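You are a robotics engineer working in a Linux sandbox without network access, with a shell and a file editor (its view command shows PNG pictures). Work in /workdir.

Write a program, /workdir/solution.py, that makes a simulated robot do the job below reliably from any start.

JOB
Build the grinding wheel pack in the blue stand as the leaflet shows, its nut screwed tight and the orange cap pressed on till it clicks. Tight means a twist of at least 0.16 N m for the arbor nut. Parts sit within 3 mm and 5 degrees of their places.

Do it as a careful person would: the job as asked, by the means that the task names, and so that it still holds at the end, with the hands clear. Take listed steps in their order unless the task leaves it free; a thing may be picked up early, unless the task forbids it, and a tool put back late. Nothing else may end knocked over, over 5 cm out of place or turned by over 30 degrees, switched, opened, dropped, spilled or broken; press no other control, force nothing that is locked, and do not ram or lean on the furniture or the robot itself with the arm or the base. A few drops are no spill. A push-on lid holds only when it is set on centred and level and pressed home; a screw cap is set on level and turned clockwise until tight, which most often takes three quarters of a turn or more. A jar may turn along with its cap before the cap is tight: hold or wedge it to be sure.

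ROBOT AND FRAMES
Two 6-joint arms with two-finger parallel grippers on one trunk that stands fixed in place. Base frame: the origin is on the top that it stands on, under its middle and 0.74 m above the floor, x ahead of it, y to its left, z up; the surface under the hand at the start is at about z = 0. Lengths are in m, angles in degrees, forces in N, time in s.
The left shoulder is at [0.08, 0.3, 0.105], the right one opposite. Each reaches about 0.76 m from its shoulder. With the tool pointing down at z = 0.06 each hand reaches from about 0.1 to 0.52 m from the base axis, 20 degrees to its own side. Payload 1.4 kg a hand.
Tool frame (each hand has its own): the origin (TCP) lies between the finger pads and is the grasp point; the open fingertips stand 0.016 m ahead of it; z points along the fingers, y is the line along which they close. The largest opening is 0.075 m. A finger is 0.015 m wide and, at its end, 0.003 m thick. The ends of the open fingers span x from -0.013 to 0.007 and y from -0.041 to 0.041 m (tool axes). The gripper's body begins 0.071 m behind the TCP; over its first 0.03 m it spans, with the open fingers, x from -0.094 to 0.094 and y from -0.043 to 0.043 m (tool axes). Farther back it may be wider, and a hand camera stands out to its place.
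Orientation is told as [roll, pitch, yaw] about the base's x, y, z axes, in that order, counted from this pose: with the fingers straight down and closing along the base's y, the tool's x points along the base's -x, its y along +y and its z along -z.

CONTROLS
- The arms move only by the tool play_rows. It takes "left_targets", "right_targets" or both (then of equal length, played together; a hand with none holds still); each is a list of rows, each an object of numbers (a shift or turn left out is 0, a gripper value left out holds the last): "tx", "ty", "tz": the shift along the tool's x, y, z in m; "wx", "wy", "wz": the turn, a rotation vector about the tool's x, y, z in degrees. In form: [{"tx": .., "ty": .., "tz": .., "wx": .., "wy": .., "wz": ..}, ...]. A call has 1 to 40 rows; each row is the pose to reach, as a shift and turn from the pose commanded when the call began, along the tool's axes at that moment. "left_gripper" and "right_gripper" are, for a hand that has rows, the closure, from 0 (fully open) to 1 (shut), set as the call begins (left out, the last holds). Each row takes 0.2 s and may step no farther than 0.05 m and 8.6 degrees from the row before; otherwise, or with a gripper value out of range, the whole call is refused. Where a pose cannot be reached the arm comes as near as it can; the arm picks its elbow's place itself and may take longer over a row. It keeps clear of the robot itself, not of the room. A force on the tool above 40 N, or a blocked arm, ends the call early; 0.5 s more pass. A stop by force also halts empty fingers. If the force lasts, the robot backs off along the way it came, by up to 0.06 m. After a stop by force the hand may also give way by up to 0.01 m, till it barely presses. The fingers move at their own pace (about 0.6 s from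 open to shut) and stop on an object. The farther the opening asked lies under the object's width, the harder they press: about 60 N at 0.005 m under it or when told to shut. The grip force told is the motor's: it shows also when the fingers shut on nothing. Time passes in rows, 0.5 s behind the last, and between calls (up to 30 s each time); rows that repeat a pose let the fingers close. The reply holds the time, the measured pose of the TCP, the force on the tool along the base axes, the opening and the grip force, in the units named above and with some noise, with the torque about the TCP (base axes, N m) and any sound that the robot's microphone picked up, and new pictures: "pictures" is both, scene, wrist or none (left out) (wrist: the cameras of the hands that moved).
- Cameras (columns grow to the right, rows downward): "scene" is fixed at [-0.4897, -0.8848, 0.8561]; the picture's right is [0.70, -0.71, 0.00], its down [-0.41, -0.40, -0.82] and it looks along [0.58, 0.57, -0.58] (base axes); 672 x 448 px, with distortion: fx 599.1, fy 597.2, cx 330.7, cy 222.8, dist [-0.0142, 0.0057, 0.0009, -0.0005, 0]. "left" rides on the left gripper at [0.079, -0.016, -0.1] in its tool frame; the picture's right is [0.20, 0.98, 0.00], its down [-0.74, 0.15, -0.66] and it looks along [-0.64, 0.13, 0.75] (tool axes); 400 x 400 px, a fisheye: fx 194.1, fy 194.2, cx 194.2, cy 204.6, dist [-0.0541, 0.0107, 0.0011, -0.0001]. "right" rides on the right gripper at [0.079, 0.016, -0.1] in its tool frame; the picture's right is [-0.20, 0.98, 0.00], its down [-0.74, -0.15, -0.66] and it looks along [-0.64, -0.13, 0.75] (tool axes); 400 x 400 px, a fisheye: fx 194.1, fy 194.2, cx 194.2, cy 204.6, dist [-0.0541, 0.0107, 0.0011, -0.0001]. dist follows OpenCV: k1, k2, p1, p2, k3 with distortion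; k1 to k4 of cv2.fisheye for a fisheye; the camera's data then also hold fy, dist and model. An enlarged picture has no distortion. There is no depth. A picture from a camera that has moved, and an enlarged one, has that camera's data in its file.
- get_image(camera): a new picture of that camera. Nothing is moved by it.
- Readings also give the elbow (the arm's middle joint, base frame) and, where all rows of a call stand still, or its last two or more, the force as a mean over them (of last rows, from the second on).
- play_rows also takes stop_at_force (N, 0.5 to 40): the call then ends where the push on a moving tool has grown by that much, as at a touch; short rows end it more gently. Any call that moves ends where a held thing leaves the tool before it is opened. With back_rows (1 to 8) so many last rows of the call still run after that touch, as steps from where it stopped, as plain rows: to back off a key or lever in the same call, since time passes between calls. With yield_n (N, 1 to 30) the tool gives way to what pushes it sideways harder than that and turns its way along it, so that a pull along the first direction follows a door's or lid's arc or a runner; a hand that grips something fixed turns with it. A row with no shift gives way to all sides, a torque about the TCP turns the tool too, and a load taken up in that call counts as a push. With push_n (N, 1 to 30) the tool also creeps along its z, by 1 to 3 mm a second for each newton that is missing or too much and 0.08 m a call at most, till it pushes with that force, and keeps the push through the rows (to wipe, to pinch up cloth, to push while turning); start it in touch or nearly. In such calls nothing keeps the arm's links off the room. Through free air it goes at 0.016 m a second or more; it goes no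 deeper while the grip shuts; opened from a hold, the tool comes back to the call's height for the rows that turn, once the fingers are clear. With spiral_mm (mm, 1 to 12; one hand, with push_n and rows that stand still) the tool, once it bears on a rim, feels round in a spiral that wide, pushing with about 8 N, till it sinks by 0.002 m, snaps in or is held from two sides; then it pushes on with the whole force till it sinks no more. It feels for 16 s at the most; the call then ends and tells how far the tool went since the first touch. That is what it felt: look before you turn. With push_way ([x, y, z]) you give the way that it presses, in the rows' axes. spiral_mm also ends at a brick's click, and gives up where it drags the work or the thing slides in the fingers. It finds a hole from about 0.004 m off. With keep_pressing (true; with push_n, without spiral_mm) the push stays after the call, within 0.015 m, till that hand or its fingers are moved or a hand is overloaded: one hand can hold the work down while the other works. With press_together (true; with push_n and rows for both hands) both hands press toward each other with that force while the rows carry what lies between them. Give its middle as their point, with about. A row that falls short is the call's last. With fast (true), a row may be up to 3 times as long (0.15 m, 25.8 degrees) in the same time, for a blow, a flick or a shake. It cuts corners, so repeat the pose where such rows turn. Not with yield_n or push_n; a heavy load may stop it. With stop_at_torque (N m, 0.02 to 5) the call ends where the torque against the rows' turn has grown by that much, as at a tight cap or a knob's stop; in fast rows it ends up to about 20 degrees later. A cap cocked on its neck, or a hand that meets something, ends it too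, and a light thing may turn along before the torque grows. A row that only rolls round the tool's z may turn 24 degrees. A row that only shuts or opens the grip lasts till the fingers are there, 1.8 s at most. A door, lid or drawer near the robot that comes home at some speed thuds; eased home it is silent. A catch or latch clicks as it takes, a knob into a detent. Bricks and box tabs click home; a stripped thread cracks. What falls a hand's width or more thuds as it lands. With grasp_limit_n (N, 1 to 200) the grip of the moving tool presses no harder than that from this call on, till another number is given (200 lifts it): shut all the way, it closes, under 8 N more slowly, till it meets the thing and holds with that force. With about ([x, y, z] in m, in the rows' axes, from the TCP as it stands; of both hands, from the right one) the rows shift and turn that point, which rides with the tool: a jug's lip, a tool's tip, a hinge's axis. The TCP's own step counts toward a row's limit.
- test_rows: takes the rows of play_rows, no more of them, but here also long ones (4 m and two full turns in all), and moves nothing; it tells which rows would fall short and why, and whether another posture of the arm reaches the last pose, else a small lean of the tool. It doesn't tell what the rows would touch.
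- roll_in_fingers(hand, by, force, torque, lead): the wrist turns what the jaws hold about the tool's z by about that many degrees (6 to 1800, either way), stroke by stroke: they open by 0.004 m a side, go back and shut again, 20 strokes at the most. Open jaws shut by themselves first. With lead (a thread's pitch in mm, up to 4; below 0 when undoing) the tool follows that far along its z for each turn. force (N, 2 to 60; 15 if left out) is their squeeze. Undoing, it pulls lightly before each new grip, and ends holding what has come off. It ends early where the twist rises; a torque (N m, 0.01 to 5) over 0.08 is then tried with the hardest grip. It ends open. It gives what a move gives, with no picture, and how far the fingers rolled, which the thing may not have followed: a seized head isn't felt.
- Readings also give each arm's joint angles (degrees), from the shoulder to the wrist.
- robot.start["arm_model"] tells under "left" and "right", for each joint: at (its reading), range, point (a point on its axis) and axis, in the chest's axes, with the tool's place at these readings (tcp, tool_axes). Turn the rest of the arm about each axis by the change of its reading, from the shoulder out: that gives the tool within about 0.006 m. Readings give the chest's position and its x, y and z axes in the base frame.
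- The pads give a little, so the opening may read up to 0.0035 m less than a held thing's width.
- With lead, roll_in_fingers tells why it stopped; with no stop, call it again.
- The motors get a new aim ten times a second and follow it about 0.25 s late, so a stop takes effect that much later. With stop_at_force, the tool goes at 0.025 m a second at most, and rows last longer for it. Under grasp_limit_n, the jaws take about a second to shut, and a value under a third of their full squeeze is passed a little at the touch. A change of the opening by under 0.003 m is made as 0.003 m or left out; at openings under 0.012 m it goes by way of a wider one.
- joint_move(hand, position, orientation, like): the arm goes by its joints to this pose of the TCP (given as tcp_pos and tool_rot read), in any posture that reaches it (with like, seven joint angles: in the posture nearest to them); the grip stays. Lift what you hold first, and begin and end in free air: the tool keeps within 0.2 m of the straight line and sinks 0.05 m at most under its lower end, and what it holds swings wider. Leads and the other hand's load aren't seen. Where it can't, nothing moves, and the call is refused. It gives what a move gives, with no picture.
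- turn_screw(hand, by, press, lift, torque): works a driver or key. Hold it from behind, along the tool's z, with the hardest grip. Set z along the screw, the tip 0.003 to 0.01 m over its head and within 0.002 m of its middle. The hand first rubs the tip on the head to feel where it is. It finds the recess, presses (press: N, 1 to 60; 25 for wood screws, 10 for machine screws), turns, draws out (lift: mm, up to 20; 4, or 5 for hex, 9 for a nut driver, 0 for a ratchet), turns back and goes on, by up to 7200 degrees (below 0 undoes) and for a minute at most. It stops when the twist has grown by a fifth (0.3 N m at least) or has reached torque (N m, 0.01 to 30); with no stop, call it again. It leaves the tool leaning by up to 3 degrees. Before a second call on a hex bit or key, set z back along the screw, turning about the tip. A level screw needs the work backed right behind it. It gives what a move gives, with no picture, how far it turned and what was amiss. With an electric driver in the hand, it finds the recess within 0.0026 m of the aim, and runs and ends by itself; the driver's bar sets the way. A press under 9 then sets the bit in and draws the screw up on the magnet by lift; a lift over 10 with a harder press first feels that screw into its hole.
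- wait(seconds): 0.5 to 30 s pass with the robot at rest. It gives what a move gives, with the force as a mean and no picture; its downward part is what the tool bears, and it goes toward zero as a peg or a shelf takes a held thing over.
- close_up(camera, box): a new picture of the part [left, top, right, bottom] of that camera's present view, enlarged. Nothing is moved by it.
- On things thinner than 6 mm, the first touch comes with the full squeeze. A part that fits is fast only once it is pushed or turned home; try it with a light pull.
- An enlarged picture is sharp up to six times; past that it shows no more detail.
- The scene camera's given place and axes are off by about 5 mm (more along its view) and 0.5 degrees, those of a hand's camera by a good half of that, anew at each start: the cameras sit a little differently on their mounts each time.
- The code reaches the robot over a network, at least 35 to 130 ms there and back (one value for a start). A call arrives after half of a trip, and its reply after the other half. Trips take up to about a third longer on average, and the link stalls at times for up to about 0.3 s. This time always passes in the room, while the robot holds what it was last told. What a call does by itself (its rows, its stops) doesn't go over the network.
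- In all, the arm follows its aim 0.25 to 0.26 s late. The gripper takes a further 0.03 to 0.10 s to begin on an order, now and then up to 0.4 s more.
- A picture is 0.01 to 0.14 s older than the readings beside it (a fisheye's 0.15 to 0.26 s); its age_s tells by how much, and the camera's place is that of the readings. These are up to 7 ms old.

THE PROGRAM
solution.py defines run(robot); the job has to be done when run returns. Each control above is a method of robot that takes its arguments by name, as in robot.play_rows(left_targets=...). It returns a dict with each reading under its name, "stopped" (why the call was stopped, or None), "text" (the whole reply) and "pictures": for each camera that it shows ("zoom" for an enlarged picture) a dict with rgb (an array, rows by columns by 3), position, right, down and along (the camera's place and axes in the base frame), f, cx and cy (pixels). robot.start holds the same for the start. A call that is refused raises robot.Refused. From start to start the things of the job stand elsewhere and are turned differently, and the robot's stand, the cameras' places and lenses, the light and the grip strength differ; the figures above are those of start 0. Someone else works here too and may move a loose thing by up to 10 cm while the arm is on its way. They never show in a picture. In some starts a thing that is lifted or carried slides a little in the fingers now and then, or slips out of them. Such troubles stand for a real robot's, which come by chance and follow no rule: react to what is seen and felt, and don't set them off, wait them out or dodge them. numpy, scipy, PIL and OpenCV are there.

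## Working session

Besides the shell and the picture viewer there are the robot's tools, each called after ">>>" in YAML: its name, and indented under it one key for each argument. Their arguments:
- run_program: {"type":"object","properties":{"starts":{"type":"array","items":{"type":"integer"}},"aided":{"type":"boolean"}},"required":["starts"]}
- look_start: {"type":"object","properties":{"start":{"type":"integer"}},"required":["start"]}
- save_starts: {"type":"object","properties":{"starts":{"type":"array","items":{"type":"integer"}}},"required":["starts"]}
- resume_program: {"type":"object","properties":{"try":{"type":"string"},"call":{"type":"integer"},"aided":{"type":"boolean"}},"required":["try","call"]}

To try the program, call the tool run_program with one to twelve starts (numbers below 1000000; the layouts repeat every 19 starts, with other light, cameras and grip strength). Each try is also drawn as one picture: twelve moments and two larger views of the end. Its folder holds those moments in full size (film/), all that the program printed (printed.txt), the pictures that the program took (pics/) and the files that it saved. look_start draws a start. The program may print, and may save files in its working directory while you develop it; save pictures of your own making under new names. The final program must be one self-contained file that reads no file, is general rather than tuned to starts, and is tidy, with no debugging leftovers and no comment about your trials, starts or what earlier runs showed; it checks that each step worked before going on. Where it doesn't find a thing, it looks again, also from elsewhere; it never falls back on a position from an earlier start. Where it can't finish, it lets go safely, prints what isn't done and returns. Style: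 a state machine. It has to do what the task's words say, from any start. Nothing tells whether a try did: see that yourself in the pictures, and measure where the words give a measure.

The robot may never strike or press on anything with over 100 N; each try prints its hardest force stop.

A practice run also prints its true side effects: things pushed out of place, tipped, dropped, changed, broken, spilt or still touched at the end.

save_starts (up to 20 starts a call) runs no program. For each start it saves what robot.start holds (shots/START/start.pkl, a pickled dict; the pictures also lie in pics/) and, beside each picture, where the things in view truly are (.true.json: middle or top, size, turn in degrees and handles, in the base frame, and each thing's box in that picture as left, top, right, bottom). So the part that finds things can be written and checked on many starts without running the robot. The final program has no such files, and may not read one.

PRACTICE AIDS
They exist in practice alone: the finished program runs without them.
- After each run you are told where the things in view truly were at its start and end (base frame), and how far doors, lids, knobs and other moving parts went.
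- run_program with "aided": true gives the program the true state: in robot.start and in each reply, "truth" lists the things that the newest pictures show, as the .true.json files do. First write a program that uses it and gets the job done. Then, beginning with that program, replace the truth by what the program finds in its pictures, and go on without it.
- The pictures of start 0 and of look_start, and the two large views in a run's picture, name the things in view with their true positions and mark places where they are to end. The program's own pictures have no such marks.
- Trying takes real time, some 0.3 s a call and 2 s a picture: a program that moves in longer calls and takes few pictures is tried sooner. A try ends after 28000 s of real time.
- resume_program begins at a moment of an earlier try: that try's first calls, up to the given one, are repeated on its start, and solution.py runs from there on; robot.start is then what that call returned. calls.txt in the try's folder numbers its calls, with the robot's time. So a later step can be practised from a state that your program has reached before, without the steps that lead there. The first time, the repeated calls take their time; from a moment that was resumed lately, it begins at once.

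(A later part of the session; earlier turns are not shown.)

```bash
cd /workdir/dev; cat kin.py cam.py shapes.py
```

```text
import collections
import contextlib
import enum
import heapq
import itertools

import cv2
import numpy as np
from scipy.optimize import least_squares
from scipy.spatial import ConvexHull
from scipy.spatial.transform import Rotation

UP = np.array([0.0, 0.0, 1.0])
TOOL_DOWN = np.diag([-1.0, 1.0, -1.0])


def unit(v):
    return v / np.linalg.norm(v, axis=-1, keepdims=True)


def level(heading):
    return np.stack([np.cos(heading), np.sin(heading), np.zeros_like(heading)], -1)


def compass(count):
    return level(np.arange(count) * 2 * np.pi / count)


def rot(vector):
    return cv2.Rodrigues(np.asarray(vector, float))[0]


def rotvec(matrix):
    return cv2.Rodrigues(np.ascontiguousarray(matrix))[0].ravel()


def pose(rotation=np.eye(3), position=(0.0, 0.0, 0.0)):
    matrix = np.eye(4)
    matrix[:3, :3], matrix[:3, 3] = rotation, position
    return matrix


def inverse(matrix):
    return pose(matrix[:3, :3].T, -matrix[:3, :3].T @ matrix[:3, 3])


def apply(matrix, points):
    return np.asarray(points) @ matrix[:3, :3].T + matrix[:3, 3]


def nudge(placed, change):
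    """The pose shifted and turned about its own origin, along the axes that it is given in."""
    return pose(rot(change[3:]) @ placed[:3, :3], placed[:3, 3] + change[:3])


def difference(placed, base):
    return np.concatenate([placed[:3, 3] - base[:3, 3], rotvec(placed[:3, :3] @ base[:3, :3].T)])


def swing(source, target):
    """The least turn that takes one unit vector to another."""
    across = np.cross(source, target) + [1e-9, 0.0, 0.0]
    return rot(unit(across) * np.arctan2(np.linalg.norm(across), source @ target))


def unspun(placed):
    return pose(swing(UP, placed[:3, 2]), placed[:3, 3])


def on_table(placed):
    return pose(rot(UP * rotvec(placed[:3, :3])[2]), placed[:3, 3] * [1, 1, 0])


def raised(placed, height):
    return pose(position=UP * height) @ placed


def tilt(placed):
    return float(np.arccos(np.clip(placed[2, 2], -1, 1)))


def apart(first, second):
    return float(np.hypot(*(first[:2, 3] - second[:2, 3])))


def tool_axes(heading, lean):
    """Fingers down, leaning by `lean` toward `heading`, closing level and across it (radians)."""
    return rot(UP * heading) @ rot([0.0, -lean, 0.0]) @ TOOL_DOWN


JOINT_POINTS = np.array([[0, 0, .0641], [.02, 0, .105], [.02, 0, .369], [.265, 0, .429], [.265, 0, .355], [.265, 0, .355]])
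JOINT_AXES = np.array([[0, 0, 1], [0, 1, 0], [0, 1, 0], [0, 1, 0], [-1, 0, 0], [0, 0, -1]], float)
JOINT_ZERO = np.radians([0, 0, 90, 90, 90, 0])
# The elbow's range stops short of the stretched arm, where the joints answer too keenly to the tool's pose.
JOINT_LOW = np.radians([-148, -53, 38, -88, 2, -118]) - JOINT_ZERO
JOINT_HIGH = np.radians([148, 118, 175, 88, 178, 118]) - JOINT_ZERO
TOOL_AT_ZERO = pose(TOOL_DOWN, [.221, 0, .1887])
BASES = {'left': np.array([.06, .3, 0]), 'right': np.array([.06, -.3, 0])}


def chain(side, q):
    frame, frames = pose(position=BASES[side]), []
    for point, axis, angle in zip(JOINT_POINTS, JOINT_AXES, q):
        turn = rot(axis * angle)
        frame = frame @ pose(turn, point - turn @ point)
        frames.append(frame)
    return frames


def fk(side, q):
    return chain(side, q)[-1] @ TOOL_AT_ZERO


def jacobian(side, q):
    frames = chain(side, q)
    tcp = (frames[-1] @ TOOL_AT_ZERO)[:3, 3]
    axes = np.array([frame[:3, :3] @ axis for frame, axis in zip(frames, JOINT_AXES)])
    points = np.array([apply(frame, point) for frame, point in zip(frames, JOINT_POINTS)])
    return np.vstack([np.cross(axes, tcp - points).T, axes.T])


def own_weight(q):
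    """The torques (N m) that the arm's weight puts on its joints."""
    upper, fore, pitch = np.cumsum(q[1:4])
    hand = 0.8 * np.cos(q[4]) + 1.17
    wrist = -hand * np.sin(pitch)
    elbow = wrist + 5.36 * np.cos(fore) + 1.52 * np.sin(fore)
    return np.array([0.0, elbow + 8.97 * np.sin(upper), elbow, wrist, -0.8 * np.cos(pitch) * np.sin(q[4]), 0.0])


def ik(side, tool):
    wrist = apply(tool, [-.044, 0, -.1663]) - BASES[side]
    q1 = np.arctan2(wrist[1], wrist[0])
    axes = rot(UP * -q1) @ tool[:3, :3]
    z = axes[:, 2]
    pitch = np.arctan2(-z[0], -z[2])
    q5 = -np.arcsin(np.clip(z[1], -1, 1))
    rest = rot([q5, 0, 0]) @ rot([0, -pitch, 0]) @ axes @ TOOL_DOWN
    q6 = -np.arctan2(rest[1, 0], rest[0, 0])
    ahead = np.hypot(wrist[0], wrist[1]) + .074 * np.sin(pitch) - .02
    above = wrist[2] + .074 * np.cos(pitch) - .105
    upper, fore, span = .264, np.hypot(.245, .06), np.hypot(ahead, above)
    if span >= upper + fore or span < .02:
        return None
    q2 = np.arctan2(ahead, above) - np.arccos((upper ** 2 + span ** 2 - fore ** 2) / (2 * upper * span))
    q3 = np.arccos((span ** 2 - upper ** 2 - fore ** 2) / (2 * upper * fore)) - np.arctan2(.245, .06)
    return np.array([q1, q2, q3, pitch - q2 - q3, q5, q6])


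def margin(q):
    return -1.0 if q is None else float(np.min(np.minimum(q - JOINT_LOW, JOINT_HIGH - q)))


def read_pose(reply, side):
    return pose(Rotation.from_euler('xyz', reply[side + '_tool_rot'], degrees=True).as_matrix() @ TOOL_DOWN, reply[side + '_tcp_pos'])


def euler(tool):
    return [float(v) for v in Rotation.from_matrix(tool[:3, :3] @ TOOL_DOWN).as_euler('xyz', degrees=True)]


class View:
    """A picture with its lens; `frame` is the camera's pose in the base frame."""

    def __init__(self, picture):
        self.rgb = np.ascontiguousarray(picture['rgb'], np.uint8)
        self.size = np.array(self.rgb.shape[1::-1])
        self.focal = np.array([picture['f'], picture.get('fy', picture['f'])])
        self.centre = np.array([picture['cx'], picture['cy']])
        self.model, self.dist = picture.get('model'), picture.get('dist')
        left, _, right = np.linalg.svd(np.array([picture['right'], picture['down'], picture['along']]).T)
        self.told = pose(left @ right, picture['position'])
        self.frame = self.told
        self.covers = []
        self.tone = cv2.GaussianBlur(self.rgb.astype(np.float32), (0, 0), 0.9)
        self.grain = 1.0 + 1.5 * float(np.median(np.linalg.norm(self.tone[2:] - self.tone[:-2], axis=2)))

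    def _bend(self, angle):
        return angle * np.polyval([*self.dist[::-1], 1.0], angle ** 2)

    def pixels(self, points):
        """Where points, given in the camera's axes, show."""
        points = np.asarray(points, float)
        if self.model == 'fisheye':
            radius = np.linalg.norm(points[..., :2], axis=-1, keepdims=True) + 1e-12
            flat = points[..., :2] / radius * self._bend(np.arctan2(radius, points[..., 2:]))
        else:
            flat = points[..., :2] / np.maximum(points[..., 2:], 1e-3)
        return flat * self.focal + self.centre

    def rays(self, pixels):
        """Unit lines of sight, in the camera's axes."""
        seen = (np.asarray(pixels, float) - self.centre) / self.focal
        if self.model == 'fisheye':
            radius = np.linalg.norm(seen, axis=-1, keepdims=True) + 1e-12
            angle = radius.copy()
            for _ in range(6):
                angle += radius - self._bend(angle)
            return np.concatenate([seen / radius * np.sin(angle), np.cos(angle)], -1)
        return unit(np.concatenate([seen, np.ones_like(seen[..., :1])], -1))

    def sample(self, at):
        at = np.asarray(at, np.float32)
        return cv2.remap(self.tone, at[..., 0], at[..., 1], cv2.INTER_LINEAR, borderMode=cv2.BORDER_REPLICATE)

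    def zoom_box(self, points):
        """The smallest box whose enlargement shows these points (camera axes)."""
        flat = np.clip(points[:, :2] / np.maximum(points[:, 2:], 1e-3), -1.5, 1.5)
        low, high = flat.min(0), flat.max(0)
        corners = np.array([[x, y, 1.0] for x in (low[0], high[0]) for y in (low[1], high[1])])
        at = self.pixels(corners)
        low, high = np.array([at[:2, 0].max(), at[::2, 1].max()]), np.array([at[2:, 0].min(), at[1::2, 1].min()])
        middle, half = (low + high) / 2, np.maximum((high - low) / 2, 12)
        return [int(v) for v in np.clip(np.round([middle - half, middle + half]), 0, self.size).ravel()]


# ---------------------------------------------------------------- solids, and fitting them to a picture

class Turned:
    """A solid of revolution about z, from its section: (radius, height) in mm, anticlockwise."""

    def __init__(self, section, tint=(0, 0, 0), lift=0.0):
        self.tint = np.array(tint, float)
        self.corner = np.array(section, float) / 1000 + [0.0, lift]
        self.step = np.roll(self.corner, -1, 0) - self.corner
        self.length = np.linalg.norm(self.step, axis=1)
        self.normal = self.step[:, ::-1] * [1, -1] / self.length[:, None]

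    def hit(self, eye, rays):
        """How far along each ray from the eye the solid begins."""
        nr, nz = self.normal.T
        rest = (self.normal * self.corner).sum(1) - nz * eye[2]
        rise = rays[:, 2:] * nz
        a = nr ** 2 * (rays[:, :2] ** 2).sum(1, keepdims=True) - rise ** 2 + 1e-18
        b = nr ** 2 * (rays[:, :2] @ eye[:2])[:, None] + rest * rise
        c = nr ** 2 * (eye[:2] @ eye[:2]) - rest ** 2
        root = np.sqrt(np.maximum(b * b - a * c, 0))
        far = np.stack([(-b - root) / a, (-b + root) / a])
        r = np.hypot(eye[0] + far * rays[:, :1], eye[1] + far * rays[:, 1:2]) - self.corner[:, 0]
        z = eye[2] + far * rays[:, 2:] - self.corner[:, 1]
        along = (r * self.step[:, 0] + z * self.step[:, 1]) / self.length ** 2
        real = (np.abs(r * nr + z * nz) < 1e-6) & (along >= 0) & (along <= 1) & (far > 0)
        return np.where(real, far, np.inf).min((0, 2))

    def edges(self, eye, spacing):
        """Points on the rims and flanks that may show, with their tangents."""
        bearing, distance = np.arctan2(eye[1], eye[0]), np.hypot(*eye[:2]) + 1e-9
        for k, (radius, height) in enumerate(self.corner):
            if radius > 0:
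                out = compass(max(12, int(2 * np.pi * radius / spacing)))
                sight = np.stack([out @ eye - radius, np.full(len(out), eye[2] - height)], 1)
                out = out[(sight @ self.normal[k - 1] > 0) | (sight @ self.normal[k] > 0)]
                yield out * radius + UP * height, np.cross(UP, out)
            nr, nz = self.normal[k]
            cosine = (nr * radius + nz * (height - eye[2])) / (nr * distance) if abs(nr) > 0.1 else 2
            count = int(self.length[k] / spacing)
            if abs(cosine) < 1 and 2 * radius + self.step[k, 0] > 0 and count:
                section = self.corner[k] + self.step[k] * (np.arange(count)[:, None] + 0.5) / count
                for sign in (1, -1):
                    plane = np.array([level(bearing + sign * np.arccos(cosine)), UP])
                    yield section @ plane, np.tile(unit(self.step[k] @ plane), (count, 1))


class Hull:
    """A convex solid: all that lies within `rounding` of the hull of its corners (mm)."""

    def __init__(self, corners, tint=(0, 0, 0), rounding=0.0):
        self.tint, self.rounding = np.array(tint, float), rounding / 1000
        self.corners = np.array(corners, float) / 1000
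        hull = ConvexHull(self.corners)
        self.planes = hull.equations
        self.seams = [(a, b, self.corners[np.intersect1d(hull.simplices[a], hull.simplices[b])])
                      for a, others in enumerate(hull.neighbors) for b in others
                      if a < b and not np.allclose(self.planes[a], self.planes[b])]

    def hit(self, eye, rays):
        slope = rays @ self.planes[:, :3].T + 1e-12
        far = (0.7 * self.rounding - self.planes @ [*eye, 1.0]) / slope
        enters, leaves = np.where(slope < 0, far, 0).max(1), np.where(slope > 0, far, np.inf).min(1)
        return np.where(enters < leaves, enters, np.inf)

    def edges(self, eye, spacing):
        faces_eye = self.planes @ [*eye, 1.0] > self.rounding
        for a, b, (start, end) in self.seams:
            if faces_eye[a] != faces_eye[b]:
                out = unit(np.cross(eye - start, end - start))
                out *= np.sign(out @ (start - self.corners.mean(0)))
                count = max(1, int(np.linalg.norm(end - start) / spacing))
                spots = (np.arange(count)[:, None] + 0.5) / count
                yield start + spots * (end - start) + out * self.rounding, np.tile(unit(end - start), (count, 1))


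def box_corners(low, high):
    return np.array(list(itertools.product(*zip(low, high))), float)


def depths(solids, placed, rays):
    """For each solid, placed in the camera's frame, how far along each ray it begins."""
    eye = inverse(placed)[:3, 3]
    return np.array([solid.hit(eye, rays @ placed[:3, :3]) for solid in solids])


def nearest_solid(solids, placed, rays):
    far = depths(solids, placed, rays)
    return np.where(np.isfinite(far.min(0)), far.argmin(0), -1)


def contour(view, solids, placed, pixel_spacing=4.0):
    """The edge points that show: model points, pixels, normals, the change of tint across, and which are borders."""
    sight = view.rays(view.size / 2 + np.array([[0, 0], [1, 0], [0, 1]]))
    pixel = np.linalg.norm(placed[:3, 3]) * np.linalg.norm(sight[1:] - sight[0], axis=1).mean()
    pieces = [piece for solid in solids for piece in solid.edges(inverse(placed)[:3, 3], pixel_spacing * pixel)]
    points, tangents = (np.concatenate(column) for column in zip(*pieces))
    seen = apply(placed, points)
    at = view.pixels(seen)
    shows = np.all((at > 3) & (at < view.size - 4), 1)
    for cover, where in [(solids, placed), *view.covers]:
        shows[shows] = depths(cover, where, unit(seen[shows])).min(0) > np.linalg.norm(seen[shows], axis=1) - 0.0003
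    points, at = points[shows], at[shows]
    way = view.pixels(apply(placed, points + 1e-4 * tangents[shows])) - at
    normal = unit(way[:, ::-1] * [-1, 1] + 1e-12)
    aside = max(1.0, 0.0012 / pixel) * normal
    before, after = (nearest_solid(solids, placed, view.rays(at + side * aside)) for side in (-1, 1))
    tints = np.array([solid.tint for solid in solids] + [np.zeros(3)])
    change = tints[before] - tints[after]
    return points, at, normal, change, change.any(1) | ((before < 0) != (after < 0))


def chroma(colours):
    return (colours - colours.mean(-1, keepdims=True)) / (colours.mean(-1, keepdims=True) + 10)


def edge_candidates(view, at, normal, tint, reach):
    """Along each normal: where the picture has edges, and how well each suits the expected change of tint."""
    offsets = np.arange(-reach, reach + 1)
    line = at[:, None] + offsets[:, None] * normal[:, None]
    colours = sum(view.sample(line + side * normal[:, None, ::-1] * [1, -1]) for side in (-1.5, 0, 1.5)) / 3
    fall = colours[:, :-2] - colours[:, 2:]
    slope = np.linalg.norm(fall, axis=2)
    tinted = tint.any(1)
    slope[tinted] = 0.1 * slope[tinted] + np.maximum((fall[tinted] * unit(tint[tinted])[:, None]).sum(2), 0)
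    left, mid, right = slope[:, :-2], slope[:, 1:-1], slope[:, 2:]
    where = offsets[2:-2] + np.clip((right - left) / (2 * np.maximum(2 * mid - left - right, 1e-6)), -0.5, 0.5)
    contrast = mid / (colours[:, 2:-2].mean(2) + 20)
    hued = np.ptp(tint, axis=1) > 0
    hue = (chroma(colours[hued]) * unit(tint[hued])[:, None]).sum(2)
    contrast[hued] = 0.3 * contrast[hued] + np.maximum(hue[:, :-4] - hue[:, 4:], 0)
    strength = ((mid > left) & (mid >= right)) * mid ** 2 / (mid ** 2 + view.grain ** 2)
    return where, strength * contrast / (contrast.max(1, keepdims=True) + 1e-9)


Fit = collections.namedtuple('Fit', 'placed information match')


def fit_edges(view, solids, doubt, prior, widths, placed):
    """Pull the solids' edges onto the picture's, from coarse to fine. Poses are in the camera's frame."""
    firmness = np.linalg.inv(doubt)
    is_round = all(isinstance(solid, Turned) for solid in solids)
    for width in widths:
        found = contour(view, solids, placed, 3.0 if width < 3 else 5.0)
        if width > 3:
            found = [column[found[-1]] for column in found]
        points, at, normal, tint, border = found
        if border.sum() < 12:
            return Fit(placed, firmness, 0.0)
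        where, strength = edge_candidates(view, at, normal, tint, int(2.5 * width + 4))
        for _ in range(4):
            seen = apply(placed, points)
            now = view.pixels(seen)
            shift = np.stack([((view.pixels(seen + step) - now) * normal).sum(1) for step in 1e-5 * np.eye(3)], 1) / 1e-5
            slopes = np.hstack([shift, np.cross(seen - placed[:3, 3], shift)])
            gap = where - ((now - at) * normal).sum(1, keepdims=True)
            pull = strength * np.exp(-gap ** 2 / (2 * width ** 2))
            miss = (pull ** 2 * gap).sum(1) / ((pull ** 2).sum(1) + 1e-12)
            trust = pull.max(1) / (pull.max(1) + 0.2)
            weight = trust * np.where(border, 1.0, 0.5) / (2 * width) ** 2
            information = slopes.T @ (slopes * weight[:, None])
            pulled = slopes.T @ (weight * miss) - firmness @ difference(placed, prior)
            spin = np.concatenate([np.zeros(3), placed[:3, 2]]) * (1e4 if is_round else 0.0)
            placed = nudge(placed, np.linalg.solve(information + firmness + np.outer(spin, spin), pulled))
    return Fit(placed, information, float(pull.max(1)[border].mean()))


def slide_over(view, solids, placed, span):
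    """Slide the solids' borders over the picture, up to `span` metres: the best contrast met, and the pose there."""
    _, at, normal, tint, border = contour(view, solids, placed, 9.0)
    if border.sum() < 8:
        return 0.0, placed
    at, normal, tint = at[border], normal[border], tint[border]
    stride = max(2.0, np.ptp(at, axis=0).mean() / 30)
    count = int(min(span / np.linalg.norm(placed[:3, 3]) * view.focal[0] / stride, 20)) + 1
    shifts = stride * np.array(list(itertools.product(range(-count, count + 1), repeat=2)))
    before, after = (view.sample(shifts[:, None] + at + side * stride * normal) for side in (-1, 1))
    fall = (before - after) / ((before + after).mean(2, keepdims=True) / 2 + 20)
    hued = np.ptp(tint, axis=1) > 0
    fall[:, hued] = (chroma(before) - chroma(after))[:, hued]
    contrast = np.where(tint.any(1), (fall * unit(tint + 1e-9)).sum(2), 0.5 * np.linalg.norm(fall, axis=2))
    scores = (contrast / (np.abs(contrast) + 0.25)).mean(1)
    sight = view.rays(view.pixels(placed[:3, 3]) + shifts[scores.argmax()])
    return float(scores.max()), pose(swing(unit(placed[:3, 3]), sight)) @ placed
```

```bash
cd /workdir/dev; cat things.py arm.py
```

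```text
# ---------------------------------------------------------------- the things of the job

TOPPLED = 1.0


def ring(inner, outer, low, high):
    return [(inner, low), (outer, low), (outer, high), (inner, high)]


class Part:
    """A piece of the pack. Its origin is the middle of its underside; measures are given in mm.

    `seat` is its height in the finished pack, `pinch` how high up its side the fingertips hold it.
    A part whose two faces differ has a `waist`, where it is held when it has toppled.
    """

    def __init__(self, name, radius, height, seat, pinch, hue, *sections, weight=0.3, lean=30, waist=None):
        self.name, self.hue, self.sections, self.weight, self.lean = name, hue, sections, weight, lean
        self.radius, self.height, self.seat, self.pinch = np.array([radius, height, seat, pinch]) / 1000
        self.is_reversible, self.waist = waist is None, (waist or height / 2) / 1000
        self.tipping = np.arctan2(2 * radius, height)
        self.solids = self.lifted(0.0)

    def lifted(self, lift):
        return [Turned(*section, lift=lift) for section in self.sections]

    def outline(self, spare):
        rim = compass(8) * (self.radius + spare)
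        return np.concatenate([rim - UP * spare / 2, rim + UP * (self.height + spare / 2)])

    def lowest(self, placed):
        rise = [-np.sin(tilt(placed)), placed[2, 2]]
        return placed[2, 3] + min(0.0, *((solid.corner @ rise).min() for solid in self.solids))

    def turned(self, placed, rotation):
        middle = pose(position=UP * self.height / 2)
        return placed @ middle @ pose(rotation) @ inverse(middle)

    def righted(self, placed):
        return self.turned(placed, placed[:3, :3].T)

    def tipped(self, placed, slope):
        return [self.turned(placed, rot(slope * way)) for way in compass(4 + int((11 + 140 * self.height) * np.sin(slope)))]


RED, BLUE, YELLOW, GOLD = (2, -1, -1), (-1, -1, 2), (1, 1, -2), (1, 0.3, -1.3)
GREEN, PURPLE, ORANGE, SLATE, DARK = (-1.5, 2, -0.5), (1, -2, 1), (1, 0, -1), (0, -1, 1), (-1, -1, -1)
WHITE = (1, 1, 1)
ARBOR = Part('arbor', 20, 156, 25, 95, None,
             ([(0, 0), (13, 0), (14.8, 2), (14.8, 20), (20, 20), (20, 39.7), (9.9, 39.7), (9.9, 130.5),
               (7.9, 133), (7.9, 154), (6, 156), (0, 156)],), weight=4.7, waist=70)
NUT = Part('arbor nut', 20, 12, 159, 3, None, (ring(8.3, 19.8, 0.5, 11.7), DARK), lean=24)
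CAP = Part('orange cap', 13, 15, 173.5, 4, 26, ([(0, 0), (12.9, 0), (12.9, 13.2), (11.1, 15), (0, 15)], ORANGE), lean=10)
PACK = [
    ARBOR,
    Part('first red spacer', 16, 10, 65, 2, 2, (ring(10.1, 16.1, 0.5, 9.5), RED), lean=38),
    Part('gold flat wheel', 29, 10, 75, 2, 41, (ring(20.1, 29, 0.3, 9.7), GOLD), (ring(10.3, 20.1, 0.3, 9.7),), lean=36),
    Part('blue spacer', 16, 15, 85, 4, 228, (ring(10.1, 16.1, 0.5, 14.5), BLUE)),
    Part('green bevel wheel', 28, 12, 100, 1, 130,
         ([(20.1, 0), (28, 0), (28, 5.8), (22.5, 12), (20.1, 12)], GREEN), (ring(10.4, 20.1, 0, 12),), waist=3),
    Part('second red spacer', 16, 10, 112, 2, 2, (ring(10.1, 16.1, 0.5, 9.5), RED)),
    Part('purple cup wheel', 29, 17, 122, 7, 282,
         ([(22.4, 6), (24.8, 6), (29, 14.1), (29, 17), (22.2, 17)], PURPLE), (ring(10.5, 22.4, 0, 6),), waist=14.5),
    Part('yellow spacer', 16, 22, 128, 13, 53, (ring(10.1, 16.1, 0.5, 21.5), YELLOW)),
    Part('brass washer', 19, 8, 150, 1.5, 40, (ring(10.4, 18.8, 0.3, 7.7), GOLD)),
    NUT,
    CAP,
]
STAND = [Hull(box_corners([-67, -67, 6.5], [67, 67, 17]), SLATE, 3),
         Turned([(0, 20), (30, 20), (30, 44.8), (15.1, 44.8), (15.1, 24), (0, 24)], SLATE)]
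PACK_COVER = [Turned(ring(0, 36, 45, 190))]
STAND_CORNERS = box_corners([-0.085, -0.085, 0], [0.085, 0.085, 0.03])
SOCKET_TOP, SHAFT_TOP, ARBOR_TIP, SHAFT_RADIUS, BOARD_TOP = 0.045, 0.155, 0.181, 0.01, 0.008
BOARD = [Hull(box_corners([-86.5, -129, 1], [86.5, 129, 7]), WHITE, 1)]
LEAFLET = [Hull([(x + z / 2, y, z) for x, y, z in box_corners([0, -210, 0], [3, 210, 265])], WHITE)]
TABLE_HALF_WIDTH = 0.6
STAND_HUE, DUSTER_HUE = 216, 46
PEGS = np.array([[x, y, 0.008] for x in (-0.043, 0.043) for y in (-0.085, 0.0, 0.085)])
FINGER = (np.array([(7, 0, 16), (7, 2.7, 16), (7, 7.7, -12), (7, 0, -12), (-4, 0, 16), (-15, 0, 4), (-26.3, 0, -12)]),
          np.array([(7, 7.7, -12), (7, 0, -12), (-26.3, 0, -12), (7, 26, -55), (7, 0, -55), (-56, 0, -55)]))
PALM = [Hull(box_corners([-100, -55, -200], [8, 55, -60]))]


def fingers(gap, rounding=0.0):
    return [Hull((piece + [0, 500 * gap, 0]) * [1, side, 1], DARK, rounding) for side in (1, -1) for piece in FINGER]


# ---------------------------------------------------------------- one arm

class Setback(Exception):
    """A step did not go as it should."""


class NoWay(Setback):
    """A move was not made, or not all of it, for want of reach or room."""


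class Lost(Setback):
    """A part is not where it was believed to be."""


FULL_GAP = 0.075
STIFFNESS = np.array([80.0, 80.0, 80.0, 10.0, 10.0, 10.0])
DRAG = np.radians([[-0.55, -0.5, -1.35, -1.3, -1.15, -0.85], [0.55, 0.65, 1.0, 1.3, 1.15, 0.85]])
DRAG_GROWTH = np.array([0.0, 0.11, 0.0, 0.0, 0.0, 0.0])
# An arm's errors: the joints' offsets, their give under weight, their backlash, and the camera's seat.
ERROR_MEAN = np.concatenate([np.zeros(6), np.radians([0, .04, .14, 0, .15, 0, .15, .07, .05, .07, .11, .11]), np.zeros(6)])
ERROR_SPREAD = np.concatenate([np.radians([1.5, .8, .8, 2, 2, 3.5, .001, .03, .05, .1, .15, .001] + [.05] * 6),
                               [.004] * 3, [.006] * 3])


def bend(errors, q):
    return errors[:6] + errors[6:12] * own_weight(q)


def true_joints(errors, reading, command):
    return reading + bend(errors, reading) + errors[12:18] * np.clip((reading - command) / DRAG[1], -1, 1)


class Arm:
    """Moves one arm by its true joint angles, leading each joint by as much as its friction holds it back."""

    def __init__(self, robot, side):
        self.robot, self.side = robot, side
        self.lens = View(robot.start['pictures'][side])
        self.told_mount = inverse(read_pose(robot.start, side)) @ self.lens.told
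        self.errors, self.drag = ERROR_MEAN.copy(), DRAG.copy()
        self.part = self.hold = self.other = None
        self._read(robot.start)
        self.command = self.reading

    def _read(self, reply):
        self.reply = reply
        self.reading = ik(self.side, read_pose(reply, self.side))
        self.gap = reply[self.side + '_finger_gap']

    @property
    def q(self):
        return true_joints(self.errors, self.reading, self.command)

    @property
    def tool(self):
        return fk(self.side, self.q)

    @property
    def load(self):
        return self.tool @ self.hold

    @property
    def mount(self):
        return nudge(self.told_mount, self.errors[18:])

    @property
    def lead(self):
        return self.command + bend(self.errors, self.reading) - self.q - self.strain(self.q)

    def strain(self, q, push=np.zeros(3)):
        """How far the command has to lead to bear the held part and to push it with this force."""
        weight, lever = (self.part.weight, fk(self.side, q)[:3, :3] @ self.hold[:3, 3]) if self.part else (0.0, np.zeros(3))
        force = push + UP * weight
        return np.concatenate([force, np.cross(lever, force)]) @ jacobian(self.side, q) / STIFFNESS

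    def bearing(self, point):
        return float(np.arctan2(*(point - BASES[self.side])[1::-1]))

    def carrying(self, target, turn=0.0):
        return carrying(self.side, self.hold, target, turn)

    def _ask(self, control, **arguments):
        try:
            return getattr(self.robot, control)(**arguments)
        except self.robot.Refused as refusal:
            raise NoWay(str(refusal)) from refusal

    def anchor(self):
        """Command the pose that the arm is in, so that the command is known again."""
        tool, self.command = fk(self.side, self.reading), self.reading
        with contextlib.suppress(NoWay):
            self._read(self._ask('joint_move', hand=self.side, position=tool[:3, 3].tolist(), orientation=euler(tool),
                                 like=self.reply[self.side + '_joint angles']))

    def _rows(self, commands):
        moves = [inverse(fk(self.side, self.command)) @ fk(self.side, q) for q in commands]
        return {self.side + '_targets': [
            dict(zip(('tx', 'ty', 'tz', 'wx', 'wy', 'wz'), [*move[:3, 3].tolist(), *np.degrees(rotvec(move[:3, :3])).tolist()]))
            for move in moves]}

    def can_follow(self, path):
        """Whether the robot would let the arm go this way, and settle at its end from any side."""
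        leads = [DRAG[1] * [a, b, c, c, a, a] for a, b, c in itertools.product((1, -1), repeat=3)]
        path = [*path[::-1][::len(path) // 25 + 1][::-1], *(path[-1] + leads)]
        return 'short' not in self._ask('test_rows', **self._rows([q - bend(self.errors, q) for q in path]))['text']

    def play(self, commands, gap=None, **options):
        steps = []
        for before, after in zip([self.command, *commands], commands):
            steps += joint_line(self.side, before, after, 0.04, np.radians(7))
        if gap is not None:
            options[self.side + '_gripper'] = float(np.clip(1 - gap / FULL_GAP, 0, 1))
        for first in range(0, len(steps), 40):
            reply = self._ask('play_rows', **self._rows(steps[first:first + 40]), **options)
            self._read(reply)
            self.command = steps[first:first + 40][-1]
            if reply['stopped'] or 'leant' in reply['text']:
                self.other._read(reply)
                self.other.anchor()
                self.anchor()
                raise Setback(reply['stopped'] or 'the arm touched something')
            if 'out of reach' in reply['text']:
                behind = np.abs(self.command - self.reading).max()
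                self.anchor()
                if behind > 0.06:
                    raise NoWay('a pose was out of reach')

    def follow(self, path, gap=None, rest=1, free=True, insist=False, push=np.zeros(3), **options):
        """Go through these joint angles, a row each. A move through free air also teaches the joints' drag."""
        start, lead, commands = self.q, self.lead, []
        held_back = lead * insist
        before_last = [start, *path][-2]
        path = [*path[:-1], *(before_last + share * (path[-1] - before_last) for share in (0.6, 0.9, 1.0))]
        for before, q in zip([start, *path], path):
            drag = self.drag * (1 + DRAG_GROWTH * np.abs(own_weight(q)))
            lead = np.clip(lead + 10 * (q - before), np.minimum(drag[0], held_back), np.maximum(drag[1], held_back))
            commands.append(q + lead - bend(self.errors, q) + self.strain(q, push))
        self.play(commands + commands[-1:] * rest, gap, **options)
        if free:
            sliding = lead / drag >= 1
            self.drag = DRAG * np.clip(self.drag / DRAG * (1 + 0.5 * sliding * (self.lead / drag - 1)), 0.5, 1.6)

    def glide(self, tool, step=0.008, **options):
        self.follow(straight(self.side, self.tool, tool, step), **options)

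    def settle(self, tool, across, upright, **options):
        """Close in on a pose until the hand is within these distances of it."""
        for attempt in range(6):
            miss = difference(tool, self.tool)
            if np.hypot(*miss[:2]) < across and abs(miss[2]) < upright and np.linalg.norm(miss[3:]) < max(0.015, 5 * across):
                break
            if attempt and np.linalg.norm(miss[:3]) > 0.004 + 0.012 / attempt:
                raise Setback('something holds the hand back')
            self.glide(tool, insist=True, **options)

    def grip(self, gap, force=200):
        self.play([self.command] * 5, gap, grasp_limit_n=force)

    def _view(self, control, name, **arguments):
        """A picture, taken once the hand has come to rest."""
        for _ in range(4):
            view = View(self._ask(control, camera=self.side, **arguments)['pictures'][name])
            if np.linalg.norm(difference(view.told, fk(self.side, self.reading) @ self.told_mount)[:3]) < 0.002:
                break
            self._read(self._ask('wait', seconds=0.5))
        view.frame = self.tool @ self.mount
        view.covers = [(fingers(self.gap, 1.0) + PALM, inverse(self.mount))]
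        return view

    def picture(self):
        return self._view('get_image', self.side)

    def zoom(self, points):
        """An enlarged picture of these points of the room."""
        return self._view('close_up', 'zoom', box=self.lens.zoom_box(apply(inverse(self.tool @ self.mount), points)))


def lean_of(hold):
    """How far the hand leans when the part that it holds is level."""
    return float(np.arctan2(-hold[0, 2], -hold[2, 2]))


def carrying(side, hold, target, turn):
    """The tool's pose that puts a held part at `target`, the hand turned by `turn` from straight outward."""
    axis, bearing = hold[:3, 2], np.arctan2(*(target[:3, 3] - BASES[side])[1::-1])
    axes = tool_axes(bearing + turn, lean_of(hold))
    axes = swing(axes @ axis, target[:3, 2]) @ axes
    return pose(axes, target[:3, 3] - axes @ hold[:3, 3])


def joint_line(side, start, end, shift, turn):
    halves = np.array([difference(fk(side, (start + end) / 2), fk(side, q)) for q in (start, end)])
    count = 2 * max(np.linalg.norm(halves[:, :3], axis=1).max() / shift, np.linalg.norm(halves[:, 3:], axis=1).max() / turn)
    return list(np.linspace(start, end, int(count) + 2)[1:])


def reach(side, tool):
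    q = ik(side, tool)
    if margin(q) < 0.02:
        raise NoWay('a pose is out of reach')
    return q


def straight(side, start, end, step):
    change = difference(end, start)
    count = int(max(np.linalg.norm(change[:3]) / step, np.linalg.norm(change[3:]) / 0.07)) + 1
    return [reach(side, nudge(start, change * k / count)) for k in range(1, count + 1)]


def spread(shift, turn):
    return np.diag(np.concatenate([np.broadcast_to(shift, 3), np.broadcast_to(turn, 3)]) ** 2)


COARSE_TO_FINE = (20, 12, 6, 3, 1.5, 1)


def locate(view, solids, guess, doubt, widths=(10, 6, 3, 1.5, 1), others=()):
    """Fit solids whose pose in the room is about `guess` or one of the `others`; `doubt` is its covariance there."""
    axes, into_view = np.kron(np.eye(2), view.frame[:3, :3]), inverse(view.frame)
    priors = [into_view @ placed for placed in (guess, *others)]
    scores, starts = zip(*(slide_over(view, solids, prior, 3 * np.sqrt(doubt[0, 0])) for prior in priors))
    likeliest = sorted(range(1, len(priors)), key=lambda k: -scores[k])[:2 + len(others) // 10]
    attempts = [(priors[k], widths, starts[k]) for k in (0, *likeliest)]
    attempts += [(priors[0], widths[-3:], start) for start in (starts[0], priors[0])]
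    fit = max((fit_edges(view, solids, axes.T @ doubt @ axes, *attempt) for attempt in attempts), key=lambda fit: fit.match)
    return Fit(view.frame @ fit.placed, axes @ fit.information @ axes.T, fit.match)


def locate_part(view, part, guess, doubt):
    others = part.tipped(guess, 0.38) if doubt[3, 3] > 0.04 else []
    if 0.1 < tilt(guess) < TOPPLED:
        others.append(part.righted(guess))
    return locate(view, part.solids, guess, doubt, others=others)


class Calibration:
    """Finds the arms' errors and the stand's place from what the hand cameras see of the stand and the fingers."""

    def __init__(self, arms):
        self.arms, self.stand, self.sightings = arms, None, []

    def _note(self, arm, view, fit, floor, of_stand):
        axes = np.kron(np.eye(2), view.frame[:3, :3])
        doubt = np.linalg.inv(axes.T @ fit.information @ axes + np.eye(6)) * 9 + floor
        self.sightings.append((arm, arm.reading, arm.command, inverse(view.frame) @ fit.placed,
                               np.linalg.inv(np.linalg.cholesky(doubt)), of_stand))
        self._solve()

    def see_fingers(self, arm):
        view = arm.zoom(apply(arm.tool, box_corners([-0.004, -0.046, 0.0], [0.012, 0.046, 0.022])))
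        view.covers = []
        fit = locate(view, fingers(arm.gap), arm.tool, spread(0.004, 0.002))
        if fit.match > 0.5:
            self._note(arm, view, fit, spread(0.0002, 0.02), False)
        return fit.match > 0.5

    def see_stand(self, arm, guess):
        view = arm.zoom(apply(guess, STAND_CORNERS))
        fit = locate(view, STAND, guess, spread(0.02, 0.08), COARSE_TO_FINE)
        if fit.match > 0.55:
            self.stand = guess if self.stand is None else self.stand
            self._note(arm, view, fit, spread(0.0007, 0.002), True)
        return fit.match > 0.55

    def _solve(self):
        def unpack(x):
            errors = {arm: ERROR_MEAN + ERROR_SPREAD * share for arm, share in zip(self.arms, np.split(x[3:], 2))}
            return errors, nudge(self.stand, 0.1 * np.array([x[0], x[1], 0, 0, 0, x[2]]))

        def misfit(x):
            errors, stand = unpack(x)
            rows = [x]
            for arm, reading, command, seen, weight, of_stand in self.sightings:
                expected = inverse(nudge(arm.told_mount, errors[arm][18:]))
                if of_stand:
                    expected = expected @ inverse(fk(arm.side, true_joints(errors[arm], reading, command))) @ stand
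                rows.append(weight @ difference(seen, expected))
            return np.concatenate(rows)

        first = np.concatenate([np.zeros(3)] + [(arm.errors - ERROR_MEAN) / ERROR_SPREAD for arm in self.arms])
        errors, self.stand = unpack(least_squares(misfit, first, loss='soft_l1', f_scale=2.5, max_nfev=6).x)
        for arm in self.arms:
            arm.errors = errors[arm]
```

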